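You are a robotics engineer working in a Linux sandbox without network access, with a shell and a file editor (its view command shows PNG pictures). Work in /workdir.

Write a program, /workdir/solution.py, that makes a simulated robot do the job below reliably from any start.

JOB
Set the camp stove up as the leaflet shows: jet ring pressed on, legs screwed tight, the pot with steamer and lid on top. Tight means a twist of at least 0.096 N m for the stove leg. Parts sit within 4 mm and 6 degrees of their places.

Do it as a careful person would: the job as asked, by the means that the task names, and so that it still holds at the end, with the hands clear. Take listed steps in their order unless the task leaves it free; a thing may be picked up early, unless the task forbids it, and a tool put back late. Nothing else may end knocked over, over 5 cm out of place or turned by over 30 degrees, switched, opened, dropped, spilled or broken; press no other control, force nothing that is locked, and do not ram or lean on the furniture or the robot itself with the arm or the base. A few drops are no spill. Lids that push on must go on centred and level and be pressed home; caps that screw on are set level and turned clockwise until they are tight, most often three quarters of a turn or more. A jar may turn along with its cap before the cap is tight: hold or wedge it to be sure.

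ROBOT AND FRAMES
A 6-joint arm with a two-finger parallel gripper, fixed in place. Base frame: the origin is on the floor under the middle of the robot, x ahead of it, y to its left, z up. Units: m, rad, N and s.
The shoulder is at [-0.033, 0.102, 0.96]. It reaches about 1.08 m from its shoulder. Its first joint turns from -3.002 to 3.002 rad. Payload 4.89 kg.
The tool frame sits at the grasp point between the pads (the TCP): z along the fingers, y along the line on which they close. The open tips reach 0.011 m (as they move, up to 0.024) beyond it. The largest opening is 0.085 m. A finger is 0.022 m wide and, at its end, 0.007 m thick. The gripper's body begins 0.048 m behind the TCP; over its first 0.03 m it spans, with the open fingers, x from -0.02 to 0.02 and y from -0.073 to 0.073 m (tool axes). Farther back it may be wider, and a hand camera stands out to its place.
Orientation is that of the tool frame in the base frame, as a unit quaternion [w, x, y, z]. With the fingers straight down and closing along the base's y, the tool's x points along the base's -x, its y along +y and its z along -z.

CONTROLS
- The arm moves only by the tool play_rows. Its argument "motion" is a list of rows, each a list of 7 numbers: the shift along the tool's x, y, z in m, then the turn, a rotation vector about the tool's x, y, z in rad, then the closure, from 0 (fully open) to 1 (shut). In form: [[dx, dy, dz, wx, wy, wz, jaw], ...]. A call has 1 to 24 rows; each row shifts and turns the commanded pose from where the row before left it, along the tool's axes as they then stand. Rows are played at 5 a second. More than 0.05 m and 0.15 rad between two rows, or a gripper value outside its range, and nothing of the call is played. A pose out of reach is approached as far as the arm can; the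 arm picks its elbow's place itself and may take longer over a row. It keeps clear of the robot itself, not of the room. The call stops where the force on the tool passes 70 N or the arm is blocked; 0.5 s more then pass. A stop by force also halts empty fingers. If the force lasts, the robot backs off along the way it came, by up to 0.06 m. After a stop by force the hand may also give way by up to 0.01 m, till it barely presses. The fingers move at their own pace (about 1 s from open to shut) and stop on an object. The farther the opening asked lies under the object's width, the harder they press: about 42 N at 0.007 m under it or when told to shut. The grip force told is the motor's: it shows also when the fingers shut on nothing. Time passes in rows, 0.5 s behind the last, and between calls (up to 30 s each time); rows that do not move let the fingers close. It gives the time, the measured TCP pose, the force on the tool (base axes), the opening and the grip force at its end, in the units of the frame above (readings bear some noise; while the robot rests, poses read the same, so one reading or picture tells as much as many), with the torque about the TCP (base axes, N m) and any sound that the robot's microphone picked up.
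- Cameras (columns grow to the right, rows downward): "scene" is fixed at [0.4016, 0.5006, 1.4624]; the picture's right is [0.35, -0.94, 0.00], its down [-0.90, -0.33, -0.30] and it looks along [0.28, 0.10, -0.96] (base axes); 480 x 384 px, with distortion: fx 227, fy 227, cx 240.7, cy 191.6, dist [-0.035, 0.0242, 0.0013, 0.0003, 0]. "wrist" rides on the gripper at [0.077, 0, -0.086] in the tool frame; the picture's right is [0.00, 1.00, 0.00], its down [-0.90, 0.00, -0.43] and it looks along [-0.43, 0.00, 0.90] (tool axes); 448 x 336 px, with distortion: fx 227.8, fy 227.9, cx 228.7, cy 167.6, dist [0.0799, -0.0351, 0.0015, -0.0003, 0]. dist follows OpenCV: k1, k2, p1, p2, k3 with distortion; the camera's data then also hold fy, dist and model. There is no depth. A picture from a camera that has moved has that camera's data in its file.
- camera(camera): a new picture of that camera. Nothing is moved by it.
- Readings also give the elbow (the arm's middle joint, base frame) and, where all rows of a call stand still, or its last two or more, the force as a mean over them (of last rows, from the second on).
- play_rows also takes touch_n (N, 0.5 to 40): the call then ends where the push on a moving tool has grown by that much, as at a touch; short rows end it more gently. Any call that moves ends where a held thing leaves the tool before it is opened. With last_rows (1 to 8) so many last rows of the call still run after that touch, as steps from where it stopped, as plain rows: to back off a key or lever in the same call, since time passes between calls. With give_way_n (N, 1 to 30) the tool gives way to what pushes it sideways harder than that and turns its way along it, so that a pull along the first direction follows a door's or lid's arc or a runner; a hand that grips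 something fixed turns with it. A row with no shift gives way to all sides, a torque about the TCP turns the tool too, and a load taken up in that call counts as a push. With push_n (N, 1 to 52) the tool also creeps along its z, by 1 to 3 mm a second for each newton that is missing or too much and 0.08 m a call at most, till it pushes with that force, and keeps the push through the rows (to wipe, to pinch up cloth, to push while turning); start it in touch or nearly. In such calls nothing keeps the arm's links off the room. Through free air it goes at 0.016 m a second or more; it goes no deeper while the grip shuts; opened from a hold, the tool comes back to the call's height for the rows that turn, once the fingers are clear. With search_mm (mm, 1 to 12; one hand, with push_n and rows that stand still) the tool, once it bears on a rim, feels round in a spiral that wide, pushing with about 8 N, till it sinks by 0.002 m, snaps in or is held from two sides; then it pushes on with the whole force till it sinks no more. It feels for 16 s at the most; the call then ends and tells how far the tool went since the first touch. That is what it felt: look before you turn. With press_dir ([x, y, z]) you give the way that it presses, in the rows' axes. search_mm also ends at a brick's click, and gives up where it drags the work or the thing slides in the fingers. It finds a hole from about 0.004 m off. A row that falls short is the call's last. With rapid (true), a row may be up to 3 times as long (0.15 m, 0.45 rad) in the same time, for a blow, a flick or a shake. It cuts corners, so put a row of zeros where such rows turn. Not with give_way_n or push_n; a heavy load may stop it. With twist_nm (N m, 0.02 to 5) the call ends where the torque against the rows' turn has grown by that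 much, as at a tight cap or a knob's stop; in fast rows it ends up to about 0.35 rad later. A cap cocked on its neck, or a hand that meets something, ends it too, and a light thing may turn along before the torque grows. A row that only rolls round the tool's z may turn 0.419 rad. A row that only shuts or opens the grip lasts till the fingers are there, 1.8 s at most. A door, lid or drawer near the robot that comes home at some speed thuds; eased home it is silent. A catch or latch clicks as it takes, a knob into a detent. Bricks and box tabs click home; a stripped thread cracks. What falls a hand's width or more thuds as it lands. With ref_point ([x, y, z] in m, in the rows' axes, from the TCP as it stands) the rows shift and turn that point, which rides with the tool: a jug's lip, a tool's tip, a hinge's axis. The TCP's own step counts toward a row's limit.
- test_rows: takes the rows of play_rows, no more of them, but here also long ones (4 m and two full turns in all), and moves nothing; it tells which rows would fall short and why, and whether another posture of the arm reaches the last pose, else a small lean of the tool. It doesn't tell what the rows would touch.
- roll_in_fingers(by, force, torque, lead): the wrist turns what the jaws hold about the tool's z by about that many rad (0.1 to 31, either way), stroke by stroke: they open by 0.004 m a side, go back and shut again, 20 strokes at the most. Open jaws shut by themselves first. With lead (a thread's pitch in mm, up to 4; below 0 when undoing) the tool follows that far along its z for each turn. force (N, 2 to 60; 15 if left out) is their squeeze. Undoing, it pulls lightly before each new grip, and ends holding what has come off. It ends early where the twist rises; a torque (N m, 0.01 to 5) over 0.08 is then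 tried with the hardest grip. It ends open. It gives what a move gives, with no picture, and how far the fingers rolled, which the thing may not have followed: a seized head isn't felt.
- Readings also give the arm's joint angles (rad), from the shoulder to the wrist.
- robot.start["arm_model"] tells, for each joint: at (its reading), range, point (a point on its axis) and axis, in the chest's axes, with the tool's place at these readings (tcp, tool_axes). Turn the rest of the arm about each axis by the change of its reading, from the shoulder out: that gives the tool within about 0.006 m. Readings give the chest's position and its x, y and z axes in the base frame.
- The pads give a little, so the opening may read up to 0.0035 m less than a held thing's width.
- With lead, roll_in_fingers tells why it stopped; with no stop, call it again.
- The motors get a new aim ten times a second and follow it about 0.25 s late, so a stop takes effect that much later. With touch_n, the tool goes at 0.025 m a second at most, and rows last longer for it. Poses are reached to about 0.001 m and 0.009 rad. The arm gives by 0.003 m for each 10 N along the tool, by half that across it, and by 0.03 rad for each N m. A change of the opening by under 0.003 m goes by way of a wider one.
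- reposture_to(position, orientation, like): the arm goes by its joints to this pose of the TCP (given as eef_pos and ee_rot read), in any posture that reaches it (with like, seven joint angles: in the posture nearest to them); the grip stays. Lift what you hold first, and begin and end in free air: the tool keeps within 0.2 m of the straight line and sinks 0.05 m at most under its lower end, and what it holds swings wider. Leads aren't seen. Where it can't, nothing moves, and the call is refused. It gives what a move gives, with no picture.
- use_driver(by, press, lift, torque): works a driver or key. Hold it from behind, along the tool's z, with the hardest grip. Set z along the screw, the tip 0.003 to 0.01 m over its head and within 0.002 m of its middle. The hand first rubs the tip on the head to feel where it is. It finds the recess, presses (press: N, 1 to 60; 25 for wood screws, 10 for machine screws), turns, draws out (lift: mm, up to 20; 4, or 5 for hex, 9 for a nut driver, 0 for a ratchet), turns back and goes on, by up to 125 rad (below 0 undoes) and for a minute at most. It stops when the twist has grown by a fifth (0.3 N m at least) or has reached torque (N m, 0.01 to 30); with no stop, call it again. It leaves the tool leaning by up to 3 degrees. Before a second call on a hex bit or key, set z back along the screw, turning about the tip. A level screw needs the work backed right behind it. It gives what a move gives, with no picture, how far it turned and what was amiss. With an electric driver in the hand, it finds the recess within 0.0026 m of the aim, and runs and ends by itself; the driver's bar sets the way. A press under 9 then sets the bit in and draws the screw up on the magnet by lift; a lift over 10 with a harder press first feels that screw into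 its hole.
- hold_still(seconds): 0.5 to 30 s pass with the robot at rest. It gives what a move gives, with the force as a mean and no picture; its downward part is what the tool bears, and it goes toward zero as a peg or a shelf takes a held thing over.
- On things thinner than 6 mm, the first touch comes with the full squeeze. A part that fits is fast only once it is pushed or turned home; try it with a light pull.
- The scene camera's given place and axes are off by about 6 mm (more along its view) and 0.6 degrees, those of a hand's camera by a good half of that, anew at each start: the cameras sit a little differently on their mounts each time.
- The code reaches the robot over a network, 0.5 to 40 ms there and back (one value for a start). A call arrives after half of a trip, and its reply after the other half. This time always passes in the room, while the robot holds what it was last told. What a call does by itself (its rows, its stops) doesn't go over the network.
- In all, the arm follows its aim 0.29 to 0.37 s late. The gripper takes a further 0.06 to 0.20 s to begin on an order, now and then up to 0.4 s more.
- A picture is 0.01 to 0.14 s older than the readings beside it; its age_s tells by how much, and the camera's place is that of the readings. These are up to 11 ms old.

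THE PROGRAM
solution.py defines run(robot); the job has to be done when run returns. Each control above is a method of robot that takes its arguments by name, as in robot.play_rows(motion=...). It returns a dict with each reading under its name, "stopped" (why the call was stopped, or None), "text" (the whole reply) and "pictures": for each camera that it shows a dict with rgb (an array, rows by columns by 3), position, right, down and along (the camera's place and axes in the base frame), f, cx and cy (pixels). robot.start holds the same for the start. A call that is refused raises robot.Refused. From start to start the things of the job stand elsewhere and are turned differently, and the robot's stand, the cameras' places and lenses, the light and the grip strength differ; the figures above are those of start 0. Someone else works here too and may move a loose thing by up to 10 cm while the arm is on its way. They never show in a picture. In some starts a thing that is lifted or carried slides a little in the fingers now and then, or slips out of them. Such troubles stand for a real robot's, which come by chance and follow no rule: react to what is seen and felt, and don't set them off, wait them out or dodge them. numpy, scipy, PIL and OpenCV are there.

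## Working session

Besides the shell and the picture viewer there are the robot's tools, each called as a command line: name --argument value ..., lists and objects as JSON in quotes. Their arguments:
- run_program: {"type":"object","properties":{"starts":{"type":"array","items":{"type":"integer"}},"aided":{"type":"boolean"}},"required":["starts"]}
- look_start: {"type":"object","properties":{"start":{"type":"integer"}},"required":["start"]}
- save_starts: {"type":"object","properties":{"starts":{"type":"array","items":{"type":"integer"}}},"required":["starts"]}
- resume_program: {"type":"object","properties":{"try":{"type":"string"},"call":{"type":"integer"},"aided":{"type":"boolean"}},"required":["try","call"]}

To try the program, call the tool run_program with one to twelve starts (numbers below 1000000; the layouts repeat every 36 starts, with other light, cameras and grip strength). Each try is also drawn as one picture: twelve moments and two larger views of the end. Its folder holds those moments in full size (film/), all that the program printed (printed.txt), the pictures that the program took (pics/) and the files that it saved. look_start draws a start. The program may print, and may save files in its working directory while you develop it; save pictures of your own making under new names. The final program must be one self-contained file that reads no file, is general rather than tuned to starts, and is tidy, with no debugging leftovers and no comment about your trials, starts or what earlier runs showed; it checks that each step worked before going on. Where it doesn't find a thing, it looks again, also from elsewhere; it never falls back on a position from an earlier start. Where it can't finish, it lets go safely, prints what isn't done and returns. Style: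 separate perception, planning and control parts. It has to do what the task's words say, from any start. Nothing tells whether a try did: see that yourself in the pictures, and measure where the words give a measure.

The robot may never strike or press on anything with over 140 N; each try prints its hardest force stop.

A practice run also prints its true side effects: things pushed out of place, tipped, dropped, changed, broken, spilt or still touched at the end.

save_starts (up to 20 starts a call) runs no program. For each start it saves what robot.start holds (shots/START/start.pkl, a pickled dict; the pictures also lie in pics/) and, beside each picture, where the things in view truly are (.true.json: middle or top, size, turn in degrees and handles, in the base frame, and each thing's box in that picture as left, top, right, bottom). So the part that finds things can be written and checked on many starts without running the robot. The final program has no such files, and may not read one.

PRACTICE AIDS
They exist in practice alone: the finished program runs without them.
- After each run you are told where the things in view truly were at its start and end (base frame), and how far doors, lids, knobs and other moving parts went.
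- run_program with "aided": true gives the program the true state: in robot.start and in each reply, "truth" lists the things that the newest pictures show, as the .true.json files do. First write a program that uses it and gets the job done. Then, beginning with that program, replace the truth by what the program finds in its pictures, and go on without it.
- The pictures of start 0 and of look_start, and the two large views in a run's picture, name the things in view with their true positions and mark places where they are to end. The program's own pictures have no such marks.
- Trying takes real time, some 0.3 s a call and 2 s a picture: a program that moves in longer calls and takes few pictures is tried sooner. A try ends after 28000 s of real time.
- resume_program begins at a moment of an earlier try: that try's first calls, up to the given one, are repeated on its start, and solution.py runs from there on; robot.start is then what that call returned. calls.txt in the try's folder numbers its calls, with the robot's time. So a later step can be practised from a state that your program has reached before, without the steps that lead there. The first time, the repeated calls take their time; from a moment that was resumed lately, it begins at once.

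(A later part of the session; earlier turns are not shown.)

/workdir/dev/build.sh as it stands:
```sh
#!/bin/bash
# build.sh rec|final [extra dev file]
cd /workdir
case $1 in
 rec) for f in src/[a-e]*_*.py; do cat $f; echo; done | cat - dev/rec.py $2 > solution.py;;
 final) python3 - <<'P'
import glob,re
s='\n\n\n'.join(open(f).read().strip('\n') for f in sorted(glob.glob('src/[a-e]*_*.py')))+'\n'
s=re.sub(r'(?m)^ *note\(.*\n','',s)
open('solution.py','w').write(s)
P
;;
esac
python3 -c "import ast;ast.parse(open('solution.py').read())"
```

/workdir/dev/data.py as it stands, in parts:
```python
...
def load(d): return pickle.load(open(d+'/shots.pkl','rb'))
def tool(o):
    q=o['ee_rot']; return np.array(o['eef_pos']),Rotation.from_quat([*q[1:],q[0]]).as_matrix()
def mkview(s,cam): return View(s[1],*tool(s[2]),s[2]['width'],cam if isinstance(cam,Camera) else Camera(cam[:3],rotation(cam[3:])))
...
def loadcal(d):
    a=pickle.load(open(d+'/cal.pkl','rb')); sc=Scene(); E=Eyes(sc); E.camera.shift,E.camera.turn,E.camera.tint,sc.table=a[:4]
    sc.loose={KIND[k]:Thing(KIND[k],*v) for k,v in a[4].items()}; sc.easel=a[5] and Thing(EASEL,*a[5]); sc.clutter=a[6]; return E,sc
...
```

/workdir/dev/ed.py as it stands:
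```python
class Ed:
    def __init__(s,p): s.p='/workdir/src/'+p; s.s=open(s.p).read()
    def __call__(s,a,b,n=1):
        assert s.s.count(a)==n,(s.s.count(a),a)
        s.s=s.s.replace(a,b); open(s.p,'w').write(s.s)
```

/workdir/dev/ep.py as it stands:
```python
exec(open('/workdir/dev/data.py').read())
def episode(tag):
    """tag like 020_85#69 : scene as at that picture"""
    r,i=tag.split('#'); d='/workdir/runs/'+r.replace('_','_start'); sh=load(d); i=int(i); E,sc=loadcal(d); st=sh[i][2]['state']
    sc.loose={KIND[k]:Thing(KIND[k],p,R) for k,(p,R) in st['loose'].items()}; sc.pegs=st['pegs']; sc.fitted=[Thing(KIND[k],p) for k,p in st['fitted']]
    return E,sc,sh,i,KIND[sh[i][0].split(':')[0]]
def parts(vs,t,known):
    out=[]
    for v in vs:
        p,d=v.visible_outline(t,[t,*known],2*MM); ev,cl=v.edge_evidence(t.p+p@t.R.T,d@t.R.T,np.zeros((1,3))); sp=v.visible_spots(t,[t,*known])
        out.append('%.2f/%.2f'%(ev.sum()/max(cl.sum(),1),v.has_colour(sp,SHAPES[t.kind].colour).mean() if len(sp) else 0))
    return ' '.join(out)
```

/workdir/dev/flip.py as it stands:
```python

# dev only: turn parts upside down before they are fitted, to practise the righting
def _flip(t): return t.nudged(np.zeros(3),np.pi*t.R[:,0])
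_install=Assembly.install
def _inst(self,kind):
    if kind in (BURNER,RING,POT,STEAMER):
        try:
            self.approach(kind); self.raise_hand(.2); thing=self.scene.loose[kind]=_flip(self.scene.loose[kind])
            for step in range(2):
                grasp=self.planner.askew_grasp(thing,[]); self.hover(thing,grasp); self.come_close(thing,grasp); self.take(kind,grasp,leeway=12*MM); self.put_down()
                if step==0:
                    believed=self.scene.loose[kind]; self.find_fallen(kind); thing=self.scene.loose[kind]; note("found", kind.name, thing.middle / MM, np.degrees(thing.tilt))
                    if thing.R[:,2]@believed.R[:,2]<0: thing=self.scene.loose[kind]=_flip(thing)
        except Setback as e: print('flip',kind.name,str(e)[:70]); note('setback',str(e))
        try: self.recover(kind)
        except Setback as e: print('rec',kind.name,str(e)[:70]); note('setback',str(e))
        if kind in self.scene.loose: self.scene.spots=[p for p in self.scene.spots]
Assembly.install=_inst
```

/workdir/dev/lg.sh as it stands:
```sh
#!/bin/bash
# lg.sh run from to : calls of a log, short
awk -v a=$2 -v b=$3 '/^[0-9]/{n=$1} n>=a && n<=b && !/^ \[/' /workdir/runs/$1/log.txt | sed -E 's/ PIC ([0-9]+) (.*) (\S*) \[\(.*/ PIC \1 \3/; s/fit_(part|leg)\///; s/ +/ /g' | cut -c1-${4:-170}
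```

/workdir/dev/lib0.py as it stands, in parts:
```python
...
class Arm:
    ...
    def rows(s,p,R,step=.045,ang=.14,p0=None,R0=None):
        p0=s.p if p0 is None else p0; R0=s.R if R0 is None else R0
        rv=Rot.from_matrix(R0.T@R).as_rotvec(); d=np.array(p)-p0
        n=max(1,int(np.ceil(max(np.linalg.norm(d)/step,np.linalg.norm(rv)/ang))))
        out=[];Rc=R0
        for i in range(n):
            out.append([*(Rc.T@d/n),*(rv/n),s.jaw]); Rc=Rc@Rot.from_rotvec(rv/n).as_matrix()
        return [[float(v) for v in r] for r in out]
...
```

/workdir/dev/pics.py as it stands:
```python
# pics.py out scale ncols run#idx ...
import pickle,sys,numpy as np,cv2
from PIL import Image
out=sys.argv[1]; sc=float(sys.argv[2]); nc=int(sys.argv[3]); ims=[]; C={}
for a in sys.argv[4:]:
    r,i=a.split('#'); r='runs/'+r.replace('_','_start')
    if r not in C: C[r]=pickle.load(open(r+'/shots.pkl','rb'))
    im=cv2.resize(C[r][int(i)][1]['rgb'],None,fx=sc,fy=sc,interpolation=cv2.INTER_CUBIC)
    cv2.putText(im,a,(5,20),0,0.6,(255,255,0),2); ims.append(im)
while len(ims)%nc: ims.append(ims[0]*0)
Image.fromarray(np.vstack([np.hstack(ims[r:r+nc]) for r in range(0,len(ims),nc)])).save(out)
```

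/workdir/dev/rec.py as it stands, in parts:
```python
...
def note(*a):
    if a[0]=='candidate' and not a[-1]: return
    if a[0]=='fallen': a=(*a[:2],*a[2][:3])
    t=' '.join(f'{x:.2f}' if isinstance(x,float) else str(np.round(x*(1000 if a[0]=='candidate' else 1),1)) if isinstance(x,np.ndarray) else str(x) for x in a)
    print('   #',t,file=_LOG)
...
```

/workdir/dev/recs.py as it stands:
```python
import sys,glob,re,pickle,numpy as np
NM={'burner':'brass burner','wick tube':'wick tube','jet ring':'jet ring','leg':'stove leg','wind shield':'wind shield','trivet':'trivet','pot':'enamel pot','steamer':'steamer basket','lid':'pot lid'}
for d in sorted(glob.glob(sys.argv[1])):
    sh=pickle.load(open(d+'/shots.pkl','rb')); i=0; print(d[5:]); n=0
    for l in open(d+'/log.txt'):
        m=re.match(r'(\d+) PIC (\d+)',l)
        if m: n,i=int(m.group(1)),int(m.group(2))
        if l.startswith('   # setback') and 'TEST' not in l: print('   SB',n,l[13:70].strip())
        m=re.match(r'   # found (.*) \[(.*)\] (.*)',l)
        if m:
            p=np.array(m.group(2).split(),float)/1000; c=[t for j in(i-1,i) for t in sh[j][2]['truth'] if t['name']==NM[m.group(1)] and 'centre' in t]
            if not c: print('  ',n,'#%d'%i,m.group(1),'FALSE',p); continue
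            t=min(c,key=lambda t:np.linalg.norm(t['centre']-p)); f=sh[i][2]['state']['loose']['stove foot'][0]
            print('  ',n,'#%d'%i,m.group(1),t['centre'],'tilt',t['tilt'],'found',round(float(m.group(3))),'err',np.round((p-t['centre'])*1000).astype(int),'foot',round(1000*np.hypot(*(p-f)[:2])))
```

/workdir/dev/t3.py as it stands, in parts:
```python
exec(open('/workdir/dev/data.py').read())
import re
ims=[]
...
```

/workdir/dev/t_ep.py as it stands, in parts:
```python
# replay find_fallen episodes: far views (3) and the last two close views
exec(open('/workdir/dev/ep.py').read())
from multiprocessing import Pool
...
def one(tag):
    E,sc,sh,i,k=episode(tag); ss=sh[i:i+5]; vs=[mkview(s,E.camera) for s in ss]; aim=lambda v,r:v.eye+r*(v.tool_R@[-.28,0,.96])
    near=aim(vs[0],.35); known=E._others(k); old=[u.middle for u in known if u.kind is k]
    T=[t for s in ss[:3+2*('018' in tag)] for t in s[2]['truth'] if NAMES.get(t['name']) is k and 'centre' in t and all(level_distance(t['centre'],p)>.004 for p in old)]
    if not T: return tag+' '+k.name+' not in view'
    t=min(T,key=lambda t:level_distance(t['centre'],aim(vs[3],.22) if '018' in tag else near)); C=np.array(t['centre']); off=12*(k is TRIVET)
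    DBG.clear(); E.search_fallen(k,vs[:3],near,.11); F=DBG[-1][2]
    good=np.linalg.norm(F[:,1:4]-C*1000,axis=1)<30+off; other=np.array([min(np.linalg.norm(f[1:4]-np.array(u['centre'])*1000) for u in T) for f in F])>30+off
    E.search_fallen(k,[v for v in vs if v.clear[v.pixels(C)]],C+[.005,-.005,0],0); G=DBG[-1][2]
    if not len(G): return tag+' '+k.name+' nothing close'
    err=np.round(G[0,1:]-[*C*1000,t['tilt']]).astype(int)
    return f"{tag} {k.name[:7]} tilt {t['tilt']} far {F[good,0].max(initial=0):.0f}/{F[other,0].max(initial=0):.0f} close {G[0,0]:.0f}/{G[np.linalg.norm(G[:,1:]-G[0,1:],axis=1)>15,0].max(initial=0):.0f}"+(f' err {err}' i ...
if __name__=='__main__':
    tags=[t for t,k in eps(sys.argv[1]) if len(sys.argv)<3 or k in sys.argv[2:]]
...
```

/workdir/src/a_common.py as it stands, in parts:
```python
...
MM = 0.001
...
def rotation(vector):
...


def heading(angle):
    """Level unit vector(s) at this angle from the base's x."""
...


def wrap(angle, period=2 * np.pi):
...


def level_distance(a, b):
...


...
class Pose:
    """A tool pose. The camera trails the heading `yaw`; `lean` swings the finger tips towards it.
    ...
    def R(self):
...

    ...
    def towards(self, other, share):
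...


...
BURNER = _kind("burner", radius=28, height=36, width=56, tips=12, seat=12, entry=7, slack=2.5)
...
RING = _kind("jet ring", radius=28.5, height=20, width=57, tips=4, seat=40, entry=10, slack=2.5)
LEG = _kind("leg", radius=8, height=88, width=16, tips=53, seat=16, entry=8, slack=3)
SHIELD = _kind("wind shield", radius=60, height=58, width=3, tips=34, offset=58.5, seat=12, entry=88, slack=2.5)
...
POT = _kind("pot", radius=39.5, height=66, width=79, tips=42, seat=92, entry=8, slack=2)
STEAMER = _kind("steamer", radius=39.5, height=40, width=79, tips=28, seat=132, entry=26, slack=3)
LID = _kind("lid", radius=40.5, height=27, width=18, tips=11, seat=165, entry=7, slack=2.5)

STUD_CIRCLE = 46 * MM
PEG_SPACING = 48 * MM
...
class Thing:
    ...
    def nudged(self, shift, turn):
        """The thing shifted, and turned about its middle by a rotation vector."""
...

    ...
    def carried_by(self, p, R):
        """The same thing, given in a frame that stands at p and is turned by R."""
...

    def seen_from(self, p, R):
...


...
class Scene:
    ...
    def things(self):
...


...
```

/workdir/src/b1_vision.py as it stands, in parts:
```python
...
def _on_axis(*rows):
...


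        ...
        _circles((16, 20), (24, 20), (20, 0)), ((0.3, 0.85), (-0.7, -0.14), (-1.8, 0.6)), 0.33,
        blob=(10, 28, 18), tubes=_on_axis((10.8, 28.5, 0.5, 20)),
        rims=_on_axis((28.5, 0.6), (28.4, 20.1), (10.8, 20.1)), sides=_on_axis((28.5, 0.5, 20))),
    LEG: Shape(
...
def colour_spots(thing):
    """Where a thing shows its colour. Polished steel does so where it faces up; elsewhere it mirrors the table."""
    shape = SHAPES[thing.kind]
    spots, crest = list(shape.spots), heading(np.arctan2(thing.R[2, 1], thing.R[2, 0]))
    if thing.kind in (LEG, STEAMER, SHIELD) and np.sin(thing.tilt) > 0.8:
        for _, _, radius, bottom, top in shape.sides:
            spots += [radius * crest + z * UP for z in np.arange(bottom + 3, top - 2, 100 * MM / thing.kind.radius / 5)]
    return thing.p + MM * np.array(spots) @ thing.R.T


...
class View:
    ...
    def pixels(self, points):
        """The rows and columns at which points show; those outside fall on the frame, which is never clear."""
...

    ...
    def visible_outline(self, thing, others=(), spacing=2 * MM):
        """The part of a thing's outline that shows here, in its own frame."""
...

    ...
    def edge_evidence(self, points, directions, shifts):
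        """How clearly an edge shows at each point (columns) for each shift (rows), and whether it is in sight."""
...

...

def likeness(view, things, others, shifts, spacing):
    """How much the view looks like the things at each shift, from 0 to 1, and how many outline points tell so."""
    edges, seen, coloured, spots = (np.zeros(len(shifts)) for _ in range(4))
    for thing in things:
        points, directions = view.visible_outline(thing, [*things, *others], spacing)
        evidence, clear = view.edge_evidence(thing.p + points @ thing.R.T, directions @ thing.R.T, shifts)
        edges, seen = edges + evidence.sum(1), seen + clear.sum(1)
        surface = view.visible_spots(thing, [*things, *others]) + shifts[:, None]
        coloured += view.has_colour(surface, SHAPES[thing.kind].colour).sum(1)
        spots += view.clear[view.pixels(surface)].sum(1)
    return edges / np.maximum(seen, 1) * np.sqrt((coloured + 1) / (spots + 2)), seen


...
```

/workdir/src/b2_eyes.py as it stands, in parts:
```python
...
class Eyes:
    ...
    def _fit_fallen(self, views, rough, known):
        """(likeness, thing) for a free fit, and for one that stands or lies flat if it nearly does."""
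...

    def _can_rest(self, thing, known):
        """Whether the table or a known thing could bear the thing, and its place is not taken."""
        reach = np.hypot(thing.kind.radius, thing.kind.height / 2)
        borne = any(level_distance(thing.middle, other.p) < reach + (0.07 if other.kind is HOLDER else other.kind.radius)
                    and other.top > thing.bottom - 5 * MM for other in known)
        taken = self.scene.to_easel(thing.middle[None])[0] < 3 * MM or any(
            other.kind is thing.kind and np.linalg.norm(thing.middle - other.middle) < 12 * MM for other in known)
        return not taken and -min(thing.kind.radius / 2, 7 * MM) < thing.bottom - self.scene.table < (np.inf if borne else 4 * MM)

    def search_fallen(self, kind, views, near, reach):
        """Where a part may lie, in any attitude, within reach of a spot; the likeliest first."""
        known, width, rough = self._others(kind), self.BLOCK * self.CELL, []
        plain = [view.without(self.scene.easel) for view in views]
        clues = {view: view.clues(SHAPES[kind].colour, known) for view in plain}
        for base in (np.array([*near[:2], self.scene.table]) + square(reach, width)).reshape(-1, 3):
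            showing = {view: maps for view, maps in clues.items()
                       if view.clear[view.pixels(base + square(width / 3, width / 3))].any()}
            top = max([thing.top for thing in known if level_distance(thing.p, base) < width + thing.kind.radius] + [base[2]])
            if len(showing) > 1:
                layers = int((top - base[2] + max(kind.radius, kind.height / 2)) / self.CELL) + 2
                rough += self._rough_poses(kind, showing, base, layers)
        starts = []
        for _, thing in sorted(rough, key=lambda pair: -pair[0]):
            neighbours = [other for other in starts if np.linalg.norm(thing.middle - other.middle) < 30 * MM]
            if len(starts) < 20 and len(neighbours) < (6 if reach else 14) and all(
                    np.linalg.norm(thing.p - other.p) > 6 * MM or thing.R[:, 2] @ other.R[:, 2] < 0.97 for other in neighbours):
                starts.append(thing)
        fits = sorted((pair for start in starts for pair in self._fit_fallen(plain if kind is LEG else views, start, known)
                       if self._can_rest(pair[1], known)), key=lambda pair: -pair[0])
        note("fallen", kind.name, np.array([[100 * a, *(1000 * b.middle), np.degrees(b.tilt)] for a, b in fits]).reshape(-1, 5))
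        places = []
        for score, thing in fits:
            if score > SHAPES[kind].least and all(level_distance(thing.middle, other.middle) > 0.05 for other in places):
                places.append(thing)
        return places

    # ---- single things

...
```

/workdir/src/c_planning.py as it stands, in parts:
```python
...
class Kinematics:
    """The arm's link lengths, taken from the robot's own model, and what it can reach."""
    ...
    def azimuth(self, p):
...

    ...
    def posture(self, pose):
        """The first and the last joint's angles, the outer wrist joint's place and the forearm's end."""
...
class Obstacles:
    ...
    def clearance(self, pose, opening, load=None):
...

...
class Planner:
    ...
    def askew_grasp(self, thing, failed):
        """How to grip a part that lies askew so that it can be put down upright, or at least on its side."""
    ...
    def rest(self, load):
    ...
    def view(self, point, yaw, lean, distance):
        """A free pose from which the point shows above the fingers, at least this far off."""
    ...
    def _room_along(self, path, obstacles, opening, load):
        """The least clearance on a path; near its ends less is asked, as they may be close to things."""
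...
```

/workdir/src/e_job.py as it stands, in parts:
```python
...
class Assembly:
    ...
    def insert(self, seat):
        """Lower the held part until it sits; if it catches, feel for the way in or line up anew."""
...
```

```bash
cd /workdir && grep -h "out of reach" runs/021*/log.txt | sed -E 's/ F \[.*T / /; s/ +/ /g' | cut -c1-420 | head -8; grep -h "out of reach" runs/019*/log.txt runs/020*/log.txt | wc -l; python3 - <<'P'
import pickle,numpy as np
s=pickle.load(open('/workdir/shots/0/start.pkl','rb')); m=s['arm_model']
for k in m: print(k,np.round(m[k],3).tolist() if not isinstance(m[k],str) else m[k])
print(s['joint angles'],s['eef_pos'],s['elbow'])
P
```

```text
272 619.0 pot _inst/hover/travel 18 [722.3 442.8 939.3] q6 -0.822 0.03 w 84.9 {'out of reach, approached as far as the arm can': 'row 10 (row 10: joint 3 at its end (1 is at the shoulder); short by 0.01 m and 0.105 rad)'}
273 619.9 pot _inst/hover/travel 6 [726.4 445. 931.3] q6 -0.853 -0.02 w 84.9 {'out of reach, approached as far as the arm can': 'row 1 (row 1: joint 3 at its end (1 is at the shoulder); short by 0.011 m and 0.07 rad)'}
274 620.8 pot _inst/hover/travel 5 [730.9 448.3 923.1] q6 -0.888 0.01 w 84.9 {'out of reach, approached as far as the arm can': 'row 1 (row 1: joint 3 at its end (1 is at the shoulder); short by 0.012 m and 0.07 rad)'}
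295 666.5 steamer _inst/hover/travel 23 [854.8 419.1 938.8] q6 0.304 0.02 w 84.9 {'out of reach, approached as far as the arm can': 'row 5 (row 5: joint 3 at its end (1 is at the shoulder); short by 0.012 m and 0.14 rad)'}
296 667.4 steamer _inst/hover/travel 13 [854.2 418.7 936.2] q6 0.319 -0.04 w 84.9 {'out of reach, approached as far as the arm can': 'row 1 (row 1: joint 3 at its end (1 is at the shoulder); short by 0.01 m and 0.122 rad)'}
297 668.3 steamer _inst/hover/travel 13 [853.2 418.6 935. ] q6 0.335 -0.02 w 84.9 {'out of reach, approached as far as the arm can': 'row 1 (row 1: joint 3 at its end (1 is at the shoulder); short by 0.009 m and 0.122 rad)'}
138 321.6 jet ring _inst/hover/travel 24 [510.8 720.4 941.2] q6 -0.892 0.01 w 85.3 {'out of reach, approached as far as the arm can': 'row 15 (row 15: joint 3 at its end (1 is at the shoulder); short by 0.012 m and 0.122 rad)'}
139 323.0 jet ring _inst/hover/travel 5 [515.6 740.2 903.7] q6 -0.948 0.02 w 85.3 {'out of reach, approached as far as the arm can': 'row 4 (row 4: joint 3 at its end (1 is at the shoulder); short by 0.042 m and 0.0 rad)'}
0
at [0.737, 0.127, 0.0, 1.783, 1.91, 1.571, 0.736]
range [[-2.967, 2.967], [-1.658, 1.955], [0.0, 0.0], [0.035, 2.862], [-1.152, 4.765], [-2.967, 2.967], [-3.054, 3.054]]
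point [[0.06, 0.0, 0.0], [-0.033, 0.102, 0.0], [-0.033, 0.102, 0.0], [0.095, 0.041, 0.422], [0.369, 0.29, 0.291], [0.283, 0.384, 0.291], [0.357, 0.451, 0.191]]
axis [[0.0, 0.0, 1.0], [-0.672, 0.74, 0.0], [0.0, 0.0, 0.0], [-0.672, 0.74, 0.0], [0.672, -0.74, 0.0], [-0.74, -0.672, 0.0], [0.0, 0.0, -1.0]]Traceback (most recent call last):
  File "<stdin>", line 3, in <module>
    return _wrapfunc(a, 'round', decimals=decimals, out=out)
    return _wrapit(obj, method, *args, **kwds)
    result = getattr(arr, method)(*args, **kwds)
numpy._core._exceptions._UFuncOutputCastingError: Cannot cast ufunc 'multiply' output from dtype('float64') to dtype('bool') with casting rule 'same_kind'
```

```bash
cd /workdir && dev/lg.sh 021_start121 270 274 150; dev/lg.sh 021_start123 124 124 400 | grep -o "out of.*"; cat > dev/t4.py <<'P'
exec(open('/workdir/dev/data.py').read()); exec(open('/workdir/src/c_planning.py').read())
K=Kinematics(pickle.load(open('/workdir/shots/13/start.pkl','rb'))); print(K.__dict__)
for d in sorted(glob.glob('runs/021_start121')):
  for s in load(d):
    o=s[2]; p,R=tool(o); j=o['joint angles']; w=j[0]-j[-1]; yaw=w+wrap(np.arctan2(-R[0,1],R[1,1])-w); lean=np.arctan2(R[:,2]@heading(yaw),-R[2,2])
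    P=Pose(p,yaw,lean); t,roll,wr,fe=K.posture(P)
    if abs(lean)>.24 and o['call']<60 or j[3]<.8: print(o['call'],p,'yaw %.2f lean %.2f'%(yaw,lean),j,'dist %.3f'%np.linalg.norm(fe-K.shoulder),'q1 %.2f roll %.2f'%(t,roll))
P
python3 dev/t4.py | head -14
```

```text
270 PIC 60 _inst/approach/drift
 # update pot 0.66
271 615.6 pot _inst/raise_hand 3 [787.8 483.2 938.7] q6 -0.162 F [-0.7, 0.1, 1.1] T 0.01 w 84.9 
272 619.0 pot _inst/hover/travel 18 [722.3 442.8 939.3] q6 -0.822 F [-0.6, 0.5, 0.2] T 0.03 w 84.9 {'out of reach, approached as far as the arm can': 
273 619.9 pot _inst/hover/travel 6 [726.4 445. 931.3] q6 -0.853 F [-0.2, -0.6, 0.7] T -0.02 w 84.9 {'out of reach, approached as far as the arm can': 
274 620.8 pot _inst/hover/travel 5 [730.9 448.3 923.1] q6 -0.888 F [0.4, 0.4, 0.6] T 0.01 w 84.9 {'out of reach, approached as far as the arm can': 'r
 # setback the arm did not get where it was sent
out of reach, approached as far as the arm can': 'row 4 (row 4: joint 3 at its end (1 is at the shoulder); short by 0.002 m and 0.105 rad)'}
{'shoulder': array([0.06, 0.  , 0.96]), 'full_stretch': 0.8170789828197549, 'link': np.float64(0.0999918), 'hand': np.float64(0.24211327), 'side': np.float64(0.13398921), 'roll_limit': 2.80433}
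8 [0.79 0.27 1.09] yaw 0.35 lean 0.05 [0.175, 0.679, 0.0, 0.798, 1.525, 1.56, -0.173] dist 0.753 q1 0.17 roll -0.17
10 [0.61 0.55 1.09] yaw 0.78 lean 0.05 [0.609, 0.681, 0.0, 0.792, 1.522, 1.564, -0.175] dist 0.754 q1 0.61 roll -0.17
14 [0.7  0.6  0.88] yaw -0.64 lean 0.00 [0.593, 1.093, 0.0, 0.555, 1.648, 1.569, 1.23] dist 0.786 q1 0.59 roll 1.23
16 [0.68 0.59 0.88] yaw 0.77 lean 0.25 [0.595, 0.871, 0.0, 1.066, 2.185, 1.529, -0.166] dist 0.704 q1 0.60 roll -0.17
18 [0.68 0.62 0.88] yaw 2.17 lean 0.00 [0.628, 1.091, 0.0, 0.559, 1.648, 1.567, -1.536] dist 0.785 q1 0.63 roll -1.54
20 [0.67 0.58 0.88] yaw 0.76 lean -0.20 [0.613, 1.171, 0.0, 0.375, 1.353, 1.6, -0.147] dist 0.803 q1 0.61 roll -0.15
266 [0.79 0.49 0.86] yaw 0.59 lean 0.00 [0.435, 1.094, 0.0, 0.623, 1.717, 1.571, -0.161] dist 0.778 q1 0.43 roll -0.16
270 [0.79 0.48 0.83] yaw 0.59 lean 0.00 [0.433, 1.11, 0.0, 0.672, 1.782, 1.573, -0.162] dist 0.771 q1 0.43 roll -0.16
279 [0.74 0.45 1.02] yaw 0.58 lean -0.15 [0.428, 1.021, 0.0, 0.307, 1.176, 1.593, -0.155] dist 0.808 q1 0.43 roll -0.15
281 [0.8  0.43 1.02] yaw 1.79 lean 0.15 [0.321, 0.942, 0.0, 0.517, 1.473, 1.421, -1.464] dist 0.790 q1 0.32 roll -1.46
283 [0.74 0.52 1.02] yaw -0.61 lean 0.15 [0.531, 0.939, 0.0, 0.532, 1.536, 1.707, 1.136] dist 0.788 q1 0.53 roll 1.14
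285 [0.79 0.48 0.9 ] yaw -0.21 lean 0.10 [0.447, 1.007, 0.0, 0.709, 1.791, 1.632, 0.658] dist 0.766 q1 0.45 roll 0.66
287 [0.79 0.49 0.9 ] yaw 1.38 lean 0.10 [0.412, 1.009, 0.0, 0.7, 1.766, 1.491, -0.969] dist 0.768 q1 0.41 roll -0.97
```

```bash
cd /workdir && python3 - <<'P'
import sys; sys.path.insert(0,'dev')
from ed import Ed
c=Ed('c_planning.py')
c('''    def _room_along(self, path, obstacles, opening, load):
        """The least clearance on a path; near its ends less is asked, as they may be close to things."""
        room = np.inf
        for a, b in zip(path, path[1:]):
            count = int(max(np.linalg.norm(b.p - a.p) / 0.015, np.hypot(b.yaw - a.yaw, b.lean - a.lean) / 0.15)) + 1
            for pose in (a.towards(b, i / count) for i in range(1, count + 1)):
                from_ends = min(level_distance(pose.p, end.p) + 0.05 * abs(pose.yaw - end.yaw)
                                for end in (path[0], path[-1]))
                allowance = max(0.0, self.TRANSIT_MARGIN + 2 * MM - from_ends / 2)
                room = min(room, obstacles.clearance(pose, opening, load) + allowance)
        return room
''','''    def _room_along(self, path, obstacles, opening, load):
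        """The least clearance on a path; near its ends less is asked, as they may be close to things."""
        room = np.inf
        for pose in steps_along(path, 15 * MM):
            from_ends = min(level_distance(pose.p, end.p) + 0.05 * abs(pose.yaw - end.yaw) for end in (path[0], path[-1]))
            allowance = max(0.0, self.TRANSIT_MARGIN + 2 * MM - from_ends / 2)
            room = min(room, obstacles.clearance(pose, opening, load) + allowance)
        return room
''')
c('''                path = [start, first, via, last, goal]
''','''                path = [start, *map(pull, steps_along([start, first, via, last, goal], 45 * MM)[:-1]), goal]
''')
c('''class Planner:
''','''def steps_along(corners, length):
    """Poses in short steps from the first corner, which is left out, through the others."""
    steps = []
    for a, b in zip(corners, corners[1:]):
        count = int(max(np.linalg.norm(b.p - a.p) / length, np.hypot(b.yaw - a.yaw, b.lean - a.lean) / 0.14)) + 1
        steps += [a.towards(b, i / count) for i in range(1, count + 1)]
    return steps


class Planner:
''')
d=Ed('d_control.py')
d('''        askew = np.linalg.norm(Rotation.from_matrix(self.aim_R.T @ start.R).as_rotvec())
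''','''        twist = Rotation.from_matrix(start.R.T @ self.aim_R).as_rotvec()
        askew = np.linalg.norm(twist)
''')
d('''        count = int(np.ceil(max(shift / step, (turn + askew) / (self.ROW_ROLL if only_rolls else self.ROW_TURN))))
''','''        count = int(np.ceil(max(shift / step, (turn + askew) / (self.ROW_ROLL if only_rolls else self.ROW_TURN)) - 1e-6))
''')
d('''            row = [*(R.T @ (pose.p - p)), *Rotation.from_matrix(R.T @ pose.R).as_rotvec(), self.jaw]
            rows.append([round(float(value), 8) for value in row])
            p, R = pose.p, pose.R
''','''            next_R = pose.R @ rotation((1 - i / count) * twist)
            row = [*(R.T @ (pose.p - p)), *Rotation.from_matrix(R.T @ next_R).as_rotvec(), self.jaw]
            rows.append([round(float(value), 8) for value in row])
            p, R = pose.p, next_R
''')
P
python3 dev/t3.py '/workdir/runs/021*' burner 'jet ring'; grep -m3 "# fallen" runs/021_start123/log.txt | cut -c1-170
```

```text
18
   # fallen burner [ 27.3 588.4 557.7 762.1 155.8] [ 26.5 587.5 554.  758.3 176.9] [ 26.1 587.2 554.8 757.4 180. ]
   # fallen burner [ 31.5 588.7 555.7 764.3 150.5] [ 31.  588.5 555.4 763.5 154.3] [ 30.9 587.7 556.4 765.  152.8]
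   # fallen burner [ 28.8 588.8 555.8 761.  158.3] [ 26.5 586.4 557.1 763.  161.3] [ 26.4 586.9 554.9 757.4 180. ]
```

View /workdir/v/a.png

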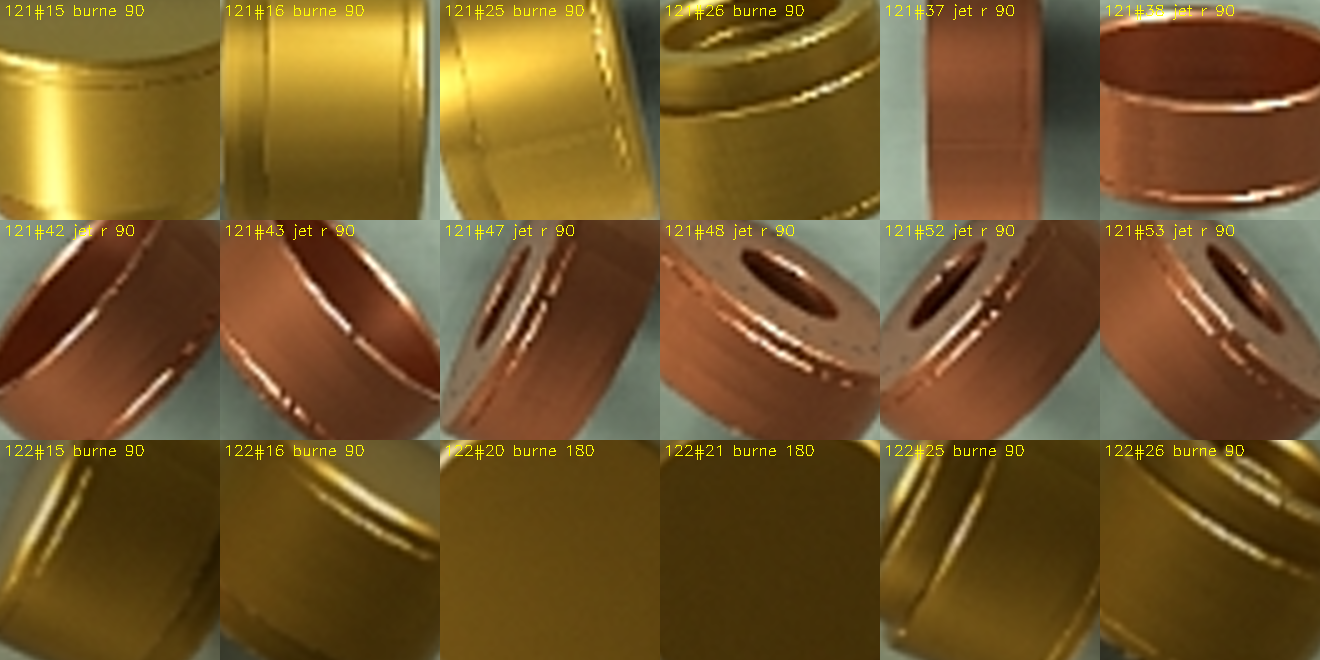

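```bash
cd /workdir && python3 - <<'P'
import sys; sys.path.insert(0,'dev')
from ed import Ed
v=Ed('b1_vision.py')
v("if thing.kind in (LEG, STEAMER, SHIELD) and np.sin","if thing.kind is not LID and np.sin")
v("Polished steel does so where","Polished metal does so where")
v('''tubes=_on_axis((10.8, 28.5, 0.5, 20)),
        rims=_on_axis((28.5, 0.6), (28.4, 20.1), (10.8, 20.1)),''','''tubes=_on_axis((10.8, 28.5, 17, 20), (25.5, 28.5, 0.5, 17)),
        rims=_on_axis((28.5, 0.6), (25.4, 0.4), (28.4, 20.1), (10.8, 20.1)),''')
e=Ed('b2_eyes.py')
e('''    def _can_rest(self''','''    def _right_way_round(self, views, thing, known):
        """A cup, or the cup end over end if more of the edges that this would show are there than are missing."""
        def support(cup):
            found, seen = np.array([edge_support(view, cup, known) for view in views]).T
            return found.sum() - 0.22 * seen.sum()

        flipped = thing.nudged(np.zeros(3), np.pi * thing.R[:, 0])
        flipped = max(self._fit_fallen(views, flipped, known), key=lambda pair: pair[0])[1]
        note("flip", np.degrees(thing.tilt), float(support(thing)), float(support(flipped)))
        return max((thing, flipped), key=support)

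    def _can_rest(self''')
e('''                places.append(thing)
        return places

    # ---- single''','''                places.append(thing)
        return [self._right_way_round(views, thing, known) if kind in CUPS else thing for thing in places]

    # ---- single''')
v('''def likeness(view''','''def edge_support(view, thing, others):
    """The summed evidence for a thing's edges, and the number of outline points that it comes from."""
    points, directions = view.visible_outline(thing, [thing, *others])
    evidence, clear = view.edge_evidence(thing.p + points @ thing.R.T, directions @ thing.R.T, np.zeros((1, 3)))
    return evidence.sum(), clear.sum()


def likeness(view''')
a=Ed('a_common.py')
a("STUD_CIRCLE = ","CUPS = (BURNER, RING, POT, STEAMER)\nSTUD_CIRCLE = ")
p='dev/t_ep.py'; s=open(p).read()
s=s.replace("F=DBG[-1][2]","F=[x for x in DBG if x[0]=='fallen'][-1][2]").replace("E.search_fallen(k,[v for v in vs if v.clear[v.pixels(C)]],C+[.005,-.005,0],0); G=DBG[-1][2]","DBG.clear(); b=E.search_fallen(k,[v for v in vs if v.clear[v.pixels(C)]],C+[.005,-.005,0],0); G=DBG[0][2]; fl=' flip %.0f/%.0f'%DBG[1][2:] if len(DBG)>1 else ''")
s=s.replace("err=np.round(G[0,1:]-","err=np.round((np.r_[b[0].middle*1000,np.degrees(b[0].tilt)] if b else G[0,1:])-").replace(""".max(initial=0):.0f}"+(f' err""",""".max(initial=0):.0f}"+fl+(' az %.0f'%np.degrees(np.arctan2(*b[0].R[1::-1,2])) if b and 45<t['tilt']<135 else '')+(f' err""")
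open(p,'w').write(s)
P
python3 dev/t_ep.py '021*' burner 'jet ring' | head -24;  python3 dev/t_ep.py '020_start85' pot;  python3 dev/t_ep.py '020_start116' steamer burner| head -3; python3 dev/t_ep.py '018*' pot steamer burner 'jet ring'
```

```text
021_121#12 burner tilt 90 far 44/9 close 46/26 flip 247/150 az 9
021_121#17 burner not in view
021_121#22 burner tilt 90 far 46/8 close 49/30 flip 325/189 az -68
021_121#27 burner tilt 0 far 57/8 close 57/53 flip 472/353
021_121#34 jet rin tilt 90 far 46/5 close 50/23 flip 332/275 az 108
021_121#39 jet rin tilt 90 far 42/5 close 44/22 flip 289/194 az 63
021_121#44 jet rin tilt 90 far 49/7 close 49/22 flip 403/345 az 78
021_121#49 jet rin tilt 90 far 45/6 close 48/22 flip 375/296 az 64
021_121#54 jet rin tilt 0 far 70/6 close 71/44 flip 415/351
021_122#12 burner tilt 90 far 44/4 close 45/28 flip 243/180 az 71
021_122#17 burner tilt 180 far 53/8 close 54/45 flip 335/311 err [ 0  0  0 -5]
021_122#22 burner tilt 90 far 41/5 close 42/26 flip 277/139 az -109
021_122#27 burner tilt 0 far 56/9 close 56/36 flip 458/335
021_122#34 jet rin tilt 0 far 64/11 close 63/43 flip 368/341
021_123#12 burner tilt 90 far 42/12 close 45/35 flip 240/181 az 2
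020_85#60 pot tilt 180 far 0/18 close 57/51 flip 306/243 err [   0   -1    0 -180]
020_116#12 burner tilt 10 far 54/9 close 53/51 flip 465/289
020_116#17 burner tilt 0 far 57/4 close 56/38 flip 450/349
020_116#81 steamer tilt 80 far 36/19 close 34/23 flip 192/-6 az 145
018_36#12 burner tilt 0 far 53/5 close 53/46 flip 436/303
018_36#26 jet rin tilt 7 far 54/12 close 57/48 flip 298/293 err [ 1  0 -1 -7]
018_36#70 pot tilt 0 far 67/13 close 68/59 flip 769/547
018_36#77 steamer tilt 80 far 36/14 close 37/18 flip 319/9 az -177
018_37#62 pot tilt 1 far 47/17 close 47/41 flip 475/324
018_37#69 steamer tilt 180 far 39/19 close 40/29 flip 317/124
018_38#62 pot tilt 0 far 65/18 close 65/56 flip 744/523
018_38#69 steamer tilt 0 far 50/21 close 51/35 flip 437/127
018_39#24 jet rin tilt 53 far 49/28 close 51/43 flip 289/278 az 164
018_39#66 pot tilt 52 far 59/16 close 56/56 flip 667/462 az -48
018_39#73 steamer tilt 0 far 48/17 close 48/32 flip 363/166
018_40#24 jet rin tilt 0 far 72/13 close 72/43 flip 394/333
018_40#66 pot tilt 0 far 67/10 close 69/59 flip 787/549
018_40#73 steamer tilt 0 far 43/17 close 45/32 flip 354/88
018_41#12 burner tilt 0 far 54/7 close 54/30 flip 417/298
018_41#26 jet rin tilt 0 far 65/13 close 66/42 flip 368/321
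018_41#70 pot tilt 15 far 61/15 close 62/57 flip 759/556
018_41#77 steamer tilt 0 far 44/13 close 44/30 flip 386/122
```

```bash
cd /workdir && dev/build.sh rec dev/flip.py && python3 -c "import solution"
```

```text
(no output)
```

run_program --starts '[122,123,124,125]' --aided true

```text
start 122: the program ran to its end; ended at 905 s after 381 calls; force stops 0; side effects: none; picture: runs/022_start122/film.png
truly, at the start (base frame, m): stove foot middle [0.551, 0.439, 0.751], turned 47.0 degrees; brass burner middle [0.408, 0.501, 0.758], turned 141.0 degrees; wick tube middle [0.456, 0.558, 0.76], turned -141.0 degrees; wind shield middle [0.724, 0.381, 0.769], turned -37.0 degrees; trivet middle [0.394, 0.645, 0.745], turned 75.0 degrees; enamel pot middle [0.7, 0.563, 0.773], turned -27.0 degrees; steamer basket middle [0.937, 0.338, 0.76], turned -144.0 degrees; pot lid middle [0.787, 0.214, 0.753], turned -143.0 degrees; jet ring middle [0.591, 0.833, 0.75], turned -136.0 degrees; stove leg middle [0.557, 0.684, 0.789], turned -49.0 degrees; stove leg middle [0.588, 0.648, 0.789], turned -49.0 degrees; stove leg middle [0.62, 0.611, 0.789], turned -49.0 degrees
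truly, at the end (base frame, m): 
rec jet ring the jet ring does not stay upright
The stove is set up.

start 123: the program ran to its end; ended at 963 s after 398 calls; force stops 0; side effects: none; picture: runs/022_start123/film.png
truly, at the start (base frame, m): stove foot middle [0.69, 0.631, 0.751], turned -51.0 degrees; brass burner middle [0.589, 0.552, 0.758], turned -127.0 degrees; wick tube middle [0.493, 0.56, 0.76], turned -18.0 degrees; wind shield middle [0.617, 0.361, 0.769], turned 37.0 degrees; trivet middle [0.379, 0.666, 0.745], turned 120.0 degrees; enamel pot middle [0.806, 0.534, 0.773], turned -170.0 degrees; steamer basket middle [0.938, 0.437, 0.76], turned 11.0 degrees; pot lid middle [0.745, 0.28, 0.753], turned 152.0 degrees; jet ring middle [0.735, 0.426, 0.75], turned 87.0 degrees; stove leg middle [0.524, 0.768, 0.789], turned -37.0 degrees; stove leg middle [0.563, 0.739, 0.789], turned -37.0 degrees; stove leg middle [0.601, 0.71, 0.789], turned -37.0 degrees
truly, at the end (base frame, m): stove foot middle [0.69, 0.631, 0.751], turned -51.0 degrees; brass burner middle [0.588, 0.551, 0.758], turned -157.0 degrees; wick tube middle [0.493, 0.561, 0.76], turned -18.0 degrees; wind shield middle [0.617, 0.361, 0.769], turned 37.0 degrees; trivet middle [0.379, 0.666, 0.745], turned 120.0 degrees; enamel pot middle [0.806, 0.534, 0.773], turned -170.0 degrees; steamer basket middle [0.49, 0.558, 0.8], turned 41.0 degrees; pot lid middle [0.745, 0.28, 0.753], turned 152.0 degrees; jet ring middle [0.735, 0.426, 0.769], turned -42.0 degrees; stove leg middle [0.524, 0.768, 0.789], turned -37.0 degrees; stove leg middle [0.563, 0.739, 0.789], turned -37.0 degrees; stove leg middle [0.601, 0.71, 0.789], turned -37.0 degrees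; leg holder middle [0.563, 0.739, 0.748], turned -37.0 degrees
rec jet ring the jet ring does not stay upright
flip pot the arm did not get where it was sent
The stove is set up.

start 124: the program ran to its end; ended at 940 s after 384 calls; force stops 0; side effects: none; picture: runs/022_start124/film.png
truly, at the start (base frame, m): stove foot middle [0.691, 0.544, 0.751], turned -35.0 degrees; brass burner middle [0.534, 0.441, 0.758], turned -155.0 degrees; wick tube middle [0.58, 0.813, 0.76], turned -159.0 degrees; wind shield middle [0.653, 0.351, 0.769], turned 53.0 degrees; trivet middle [0.332, 0.603, 0.745], turned 70.0 degrees; enamel pot middle [0.78, 0.42, 0.773], turned -23.0 degrees; steamer basket middle [0.927, 0.321, 0.76], turned 129.0 degrees; pot lid middle [0.79, 0.228, 0.753], turned 17.0 degrees; jet ring middle [0.483, 0.561, 0.75], turned 9.0 degrees; stove leg middle [0.547, 0.699, 0.789], turned -50.0 degrees; stove leg middle [0.578, 0.662, 0.789], turned -50.0 degrees; stove leg middle [0.609, 0.626, 0.789], turned -50.0 degrees
truly, at the end (base frame, m): stove foot middle [0.691, 0.544, 0.751], turned -35.0 degrees; brass burner middle [0.533, 0.438, 0.758], turned -125.0 degrees; wick tube middle [0.58, 0.813, 0.76], turned -159.0 degrees; wind shield middle [0.653, 0.351, 0.769], turned 53.0 degrees; trivet middle [0.332, 0.603, 0.745], turned 70.0 degrees; enamel pot middle [0.78, 0.422, 0.773], turned 112.0 degrees; steamer basket middle [0.925, 0.321, 0.76], turned 135.0 degrees; pot lid middle [0.79, 0.228, 0.753], turned 17.0 degrees; jet ring middle [0.479, 0.562, 0.769], turned 158.0 degrees; stove leg middle [0.547, 0.699, 0.789], turned -50.0 degrees; stove leg middle [0.578, 0.662, 0.789], turned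 -50.0 degrees; stove leg middle [0.609, 0.626, 0.789], turned -50.0 degrees; trail meal pack middle [0.998, 0.264, 0.753], turned -43.0 degrees; breakfast muesli pack middle [0.885, 0.154, 0.756], turned -47.0 degrees; mini lunch box middle [1.056, 0.196, 0.759], turned -48.0 degrees; snack peanut pack middle [0.945, 0.087, 0.752], turned -42.0 degrees
rec jet ring the jet ring does not stay upright
The stove is set up.

start 125: the program ran to its end; ended at 919 s after 377 calls; force stops 0; side effects: none; picture: runs/022_start125/film.png
truly, at the start (base frame, m): stove foot middle [0.678, 0.542, 0.751], turned 54.0 degrees; brass burner middle [0.318, 0.617, 0.758], turned -173.0 degrees; wick tube middle [0.559, 0.468, 0.76], turned 23.0 degrees; wind shield middle [0.618, 0.353, 0.769], turned 41.0 degrees; trivet middle [0.492, 0.797, 0.745], turned 89.0 degrees; enamel pot middle [0.794, 0.43, 0.773], turned 153.0 degrees; steamer basket middle [0.922, 0.351, 0.76], turned 24.0 degrees; pot lid middle [0.759, 0.25, 0.753], turned -36.0 degrees; jet ring middle [0.47, 0.626, 0.75], turned -147.0 degrees; stove leg middle [0.528, 0.688, 0.789], turned -45.0 degrees; stove leg middle [0.562, 0.654, 0.789], turned -45.0 degrees; stove leg middle [0.596, 0.62, 0.789], turned -45.0 degrees; breakfast muesli pack middle [0.85, 0.119, 0.756], turned -47.0 degrees; snack peanut pack middle [0.91, 0.052, 0.752], turned -42.0 degrees
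truly, at the end (base frame, m): 
flip steamer the arm did not get where it was sent
The stove is set up.
```

```bash
cd /workdir && python3 - <<'P'
p='dev/recs.py'; s=open(p).read()
s=s.replace("print('  ',n,'#%d'%i,m.group(1),t['centre'],'tilt',t['tilt'],'found',round(float(m.group(3))),'err',np.round((p-t['centre'])*1000).astype(int),'foot',round(1000*np.hypot(*(p-f)[:2])))",
"e=(p-t['centre'])*1000; print(f\"[{n} #{i} {m.group(1)[:7]} {t['tilt']}/{round(float(m.group(3)))}\"+(f' err {np.round(e).astype(int)}' if abs(e).max()>2.5+11*('triv' in l) else '')+(f\" z{t['foot_top_z'][0]}\" if t['foot_top_z'][0]>.742 else '')+']',end=' ')")
s=s.replace("print(d[5:])","print('\\n'+d[5:])").replace("print('   SB',n,l[13:70].strip())","print('SB',n,l[13:60].strip(),end='; ')").replace("print('  ',n,'#%d'%i,m.group(1),'FALSE',p)","print(f'[{n} #{i} {m.group(1)} UNLISTED/{m.group(3)}]',end=' ')")
open(p,'w').write(s)
P
python3 dev/recs.py 'runs/022*'; echo; grep -h "out of reach" runs/022*/log.txt | sed -E 's/ F \[.*T / /; s/ +/ /g; s/out of reach, approached as far as the arm can//' | cut -c1-220 | head -8; python3 dev/pics.py v/a.png 1 3 022_123#37 022_123#38 022_123#43 022_123#48 022_123#53 022_123#58
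```

```text
022_start122
[54 #16 burner 90/90] [82 #21 burner 180/0 err [0 0 6]] [117 #28 jet rin 90/90] [144 #33 jet rin 90/90] [168 #38 jet rin 90/90] [192 #43 jet rin 90/90] [216 #48 jet rin 90/90] SB 216 the jet ring does not stay upright; [263 #55 pot 90/90] [290 #60 pot UNLISTED/0.00] [323 #67 steamer UNLISTED/80.14] [352 #72 steamer UNLISTED/80.14] [377 #77 steamer UNLISTED/0.00] 
022_start123
[54 #16 burner 90/90] [81 #21 burner 180/176] [107 #26 burner 90/90] [131 #31 burner 0/0] [164 #38 jet rin 90/90] [192 #43 jet rin 90/90] [218 #48 jet rin 90/90] [244 #53 jet rin 90/90] [271 #58 jet rin 90/90] SB 271 the jet ring does not stay upright; SB 294 the arm did not get where it was sent; [311 #65 pot 0/0] [342 #72 steamer 80/80] [369 #77 steamer 80/80] [394 #82 steamer 0/0 z0.78] 
022_start124
[55 #16 burner 90/90] [82 #21 burner 180/0 err [0 0 4]] [115 #28 jet rin 90/90] [143 #33 jet rin 90/89] [168 #38 jet rin 90/90] [194 #43 jet rin 90/90] [220 #48 jet rin 90/90] SB 220 the jet ring does not stay upright; [268 #55 pot 90/90] [295 #60 pot 180/0] [328 #67 steamer 80/81] [355 #72 steamer 80/81] [380 #77 steamer 0/3] 
022_start125
[53 #16 burner 90/90] [81 #21 burner UNLISTED/180.00] [107 #26 burner 90/90] [131 #31 burner 0/0] [163 #38 jet rin 90/90] [191 #43 jet rin 180/180] [216 #48 jet rin 90/90] [240 #53 jet rin 0/0] [273 #60 pot 90/90] [300 #65 pot UNLISTED/0.00] [332 #72 steamer UNLISTED/80.61] SB 332 the arm did not get where it was sent; [348 #77 steamer UNLISTED/80.49] [373 #82 steamer UNLISTED/0.00] 
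297 711.2 pot _inst/hover/travel 1 [797.1 540.2 858.1] q6 -1.703 -0.02 w 85.2 {'': "row 1 (row 1: the arm would meet the robot's body; short by 0.006 m and 0.017 rad)"}
298 712.0 pot _inst/hover/travel 1 [797. 540.3 858.2] q6 -1.703 -0.02 w 85.2 {'': "row 1 (row 1: the arm would meet the robot's body; short by 0.005 m and 0.017 rad)"}
333 803.5 steamer _inst/hover/travel 14 [780.1 426. 904.3] q6 -1.82 0.01 w 85.2 {'': "row 12 (row 12: the arm would meet the robot's body; short by 0.0 m and 0.052 rad)"}
334 804.4 steamer _inst/hover/travel 1 [780.1 425.9 904. ] q6 -1.82 -0.02 w 85.2 {'': "row 1 (row 1: the arm would meet the robot's body; short by 0.034 m and 0.052 rad)"}
335 805.2 steamer _inst/hover/travel 1 [780.1 425.9 904. ] q6 -1.82 0.03 w 85.2 {'': "row 1 (row 1: the arm would meet the robot's body; short by 0.033 m and 0.052 rad)"}
```

View /workdir/v/a.png

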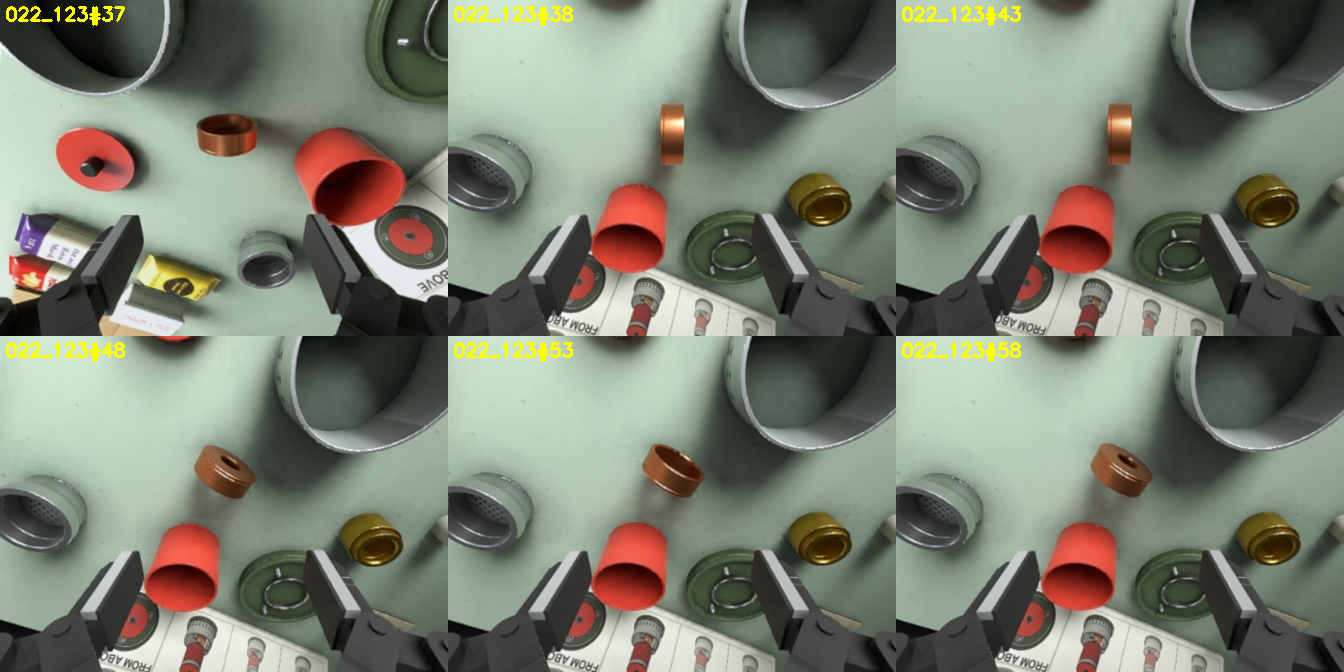

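```bash
cd /workdir && cat > dev/t5.py <<'P'
exec(open('/workdir/dev/ep.py').read()); exec(open('/workdir/src/c_planning.py').read())
K=Kinematics(pickle.load(open('/workdir/shots/15/start.pkl','rb')))
def getk(tag):
    n=int(tag.split('_')[1].split('#')[0])%36; return Kinematics(pickle.load(open(f'/workdir/shots/{n}/start.pkl','rb')))
def plan(tag):
    E,sc,sh,i,k=episode(tag); a=pickle.load(open('runs/'+tag.split('#')[0].replace('_','_start')+'/cal.pkl','rb')); sc.spots=a[7]; K=getk(tag)
    vs=[mkview(s,E.camera) for s in sh[i-4:i+1]]; t=E.search_fallen(k,vs,sc.loose[k].middle,0)[0]; sc.loose[k]=t; P=Planner(K,sc); az=K.azimuth(t.p)
    import time; t0=time.time(); g=P.askew_grasp(t,[]); t0=time.time()-t0; load=t.seen_from(g.p,g.R); del sc.loose[k]; r=P.rest(load); e=load.carried_by(r.p,r.R)
    D=lambda x:round(np.degrees(x))
    def q5(p):
        turn=K.posture(p)[0]; return round(float(p.R[:,2]@heading(turn+np.pi/2)),2),round(K.posture(p)[1],1)
    print(tag,k.name,'tilt',D(t.tilt),'top az',D(wrap(np.arctan2(t.R[1,2],t.R[0,2])-az)),'| grasp',D(g.yaw-az),D(g.lean),q5(g),'| rest',D(r.yaw-K.azimuth(r.p)),D(r.lean),q5(r),'tilt',D(e.tilt),'%.0fs'%t0)
if __name__=='__main__':
    for tag in sys.argv[1:]: plan(tag)
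P
python3 dev/t5.py 022_123#43 022_123#48 022_123#53 022_124#38 022_122#38 022_125#72 022_125#77; grep -c . /dev/null; python3 - <<'P'
import re
for r,n in(('123','297'),('125','333')):
    print([l for l in open(f'/workdir/runs/022_start{r}/log.txt') if l.startswith(n+' ')][0][:100])
P
```

```text
022_123#43 jet ring tilt 90 top az -45 | grasp -45 -30 (0.25, np.float64(0.5)) | rest -165 -30 (0.24, np.float64(2.7)) tilt 90 0s
022_123#48 jet ring tilt 90 top az 16 | grasp 16 -22 (-0.15, np.float64(-0.4)) | rest -165 -22 (0.18, np.float64(2.7)) tilt 90 0s
022_123#53 jet ring tilt 90 top az 16 | grasp 16 -22 (-0.15, np.float64(-0.4)) | rest -165 -23 (0.18, np.float64(2.7)) tilt 90 0s
022_124#38 jet ring tilt 90 top az 16 | grasp 16 -37 (-0.23, np.float64(-0.3)) | rest -165 -38 (0.33, np.float64(2.7)) tilt 90 0s
022_122#38 jet ring tilt 90 top az -45 | grasp -45 30 (-0.33, np.float64(0.7)) | rest -45 30 (-0.34, np.float64(0.7)) tilt 90 0s
022_125#72 steamer tilt 81 top az -77 | grasp -77 -37 (0.52, np.float64(0.9)) | rest -15 43 (-0.1, np.float64(0.1)) tilt 0 0s
022_125#77 steamer tilt 80 top az -77 | grasp -77 -37 (0.52, np.float64(0.9)) | rest -15 43 (-0.1, np.float64(0.1)) tilt 0 0s
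0
297 711.2 pot _inst/hover/travel 1  [797.1 540.2 858.1] q6 -1.703 F [0.8, 1.0, -0.8] T -0.02 w 85.2 
333 803.5 steamer _inst/hover/travel 14  [780.1 426.  904.3] q6 -1.82 F [0.4, -0.1, -0.7] T 0.01 w 8
```

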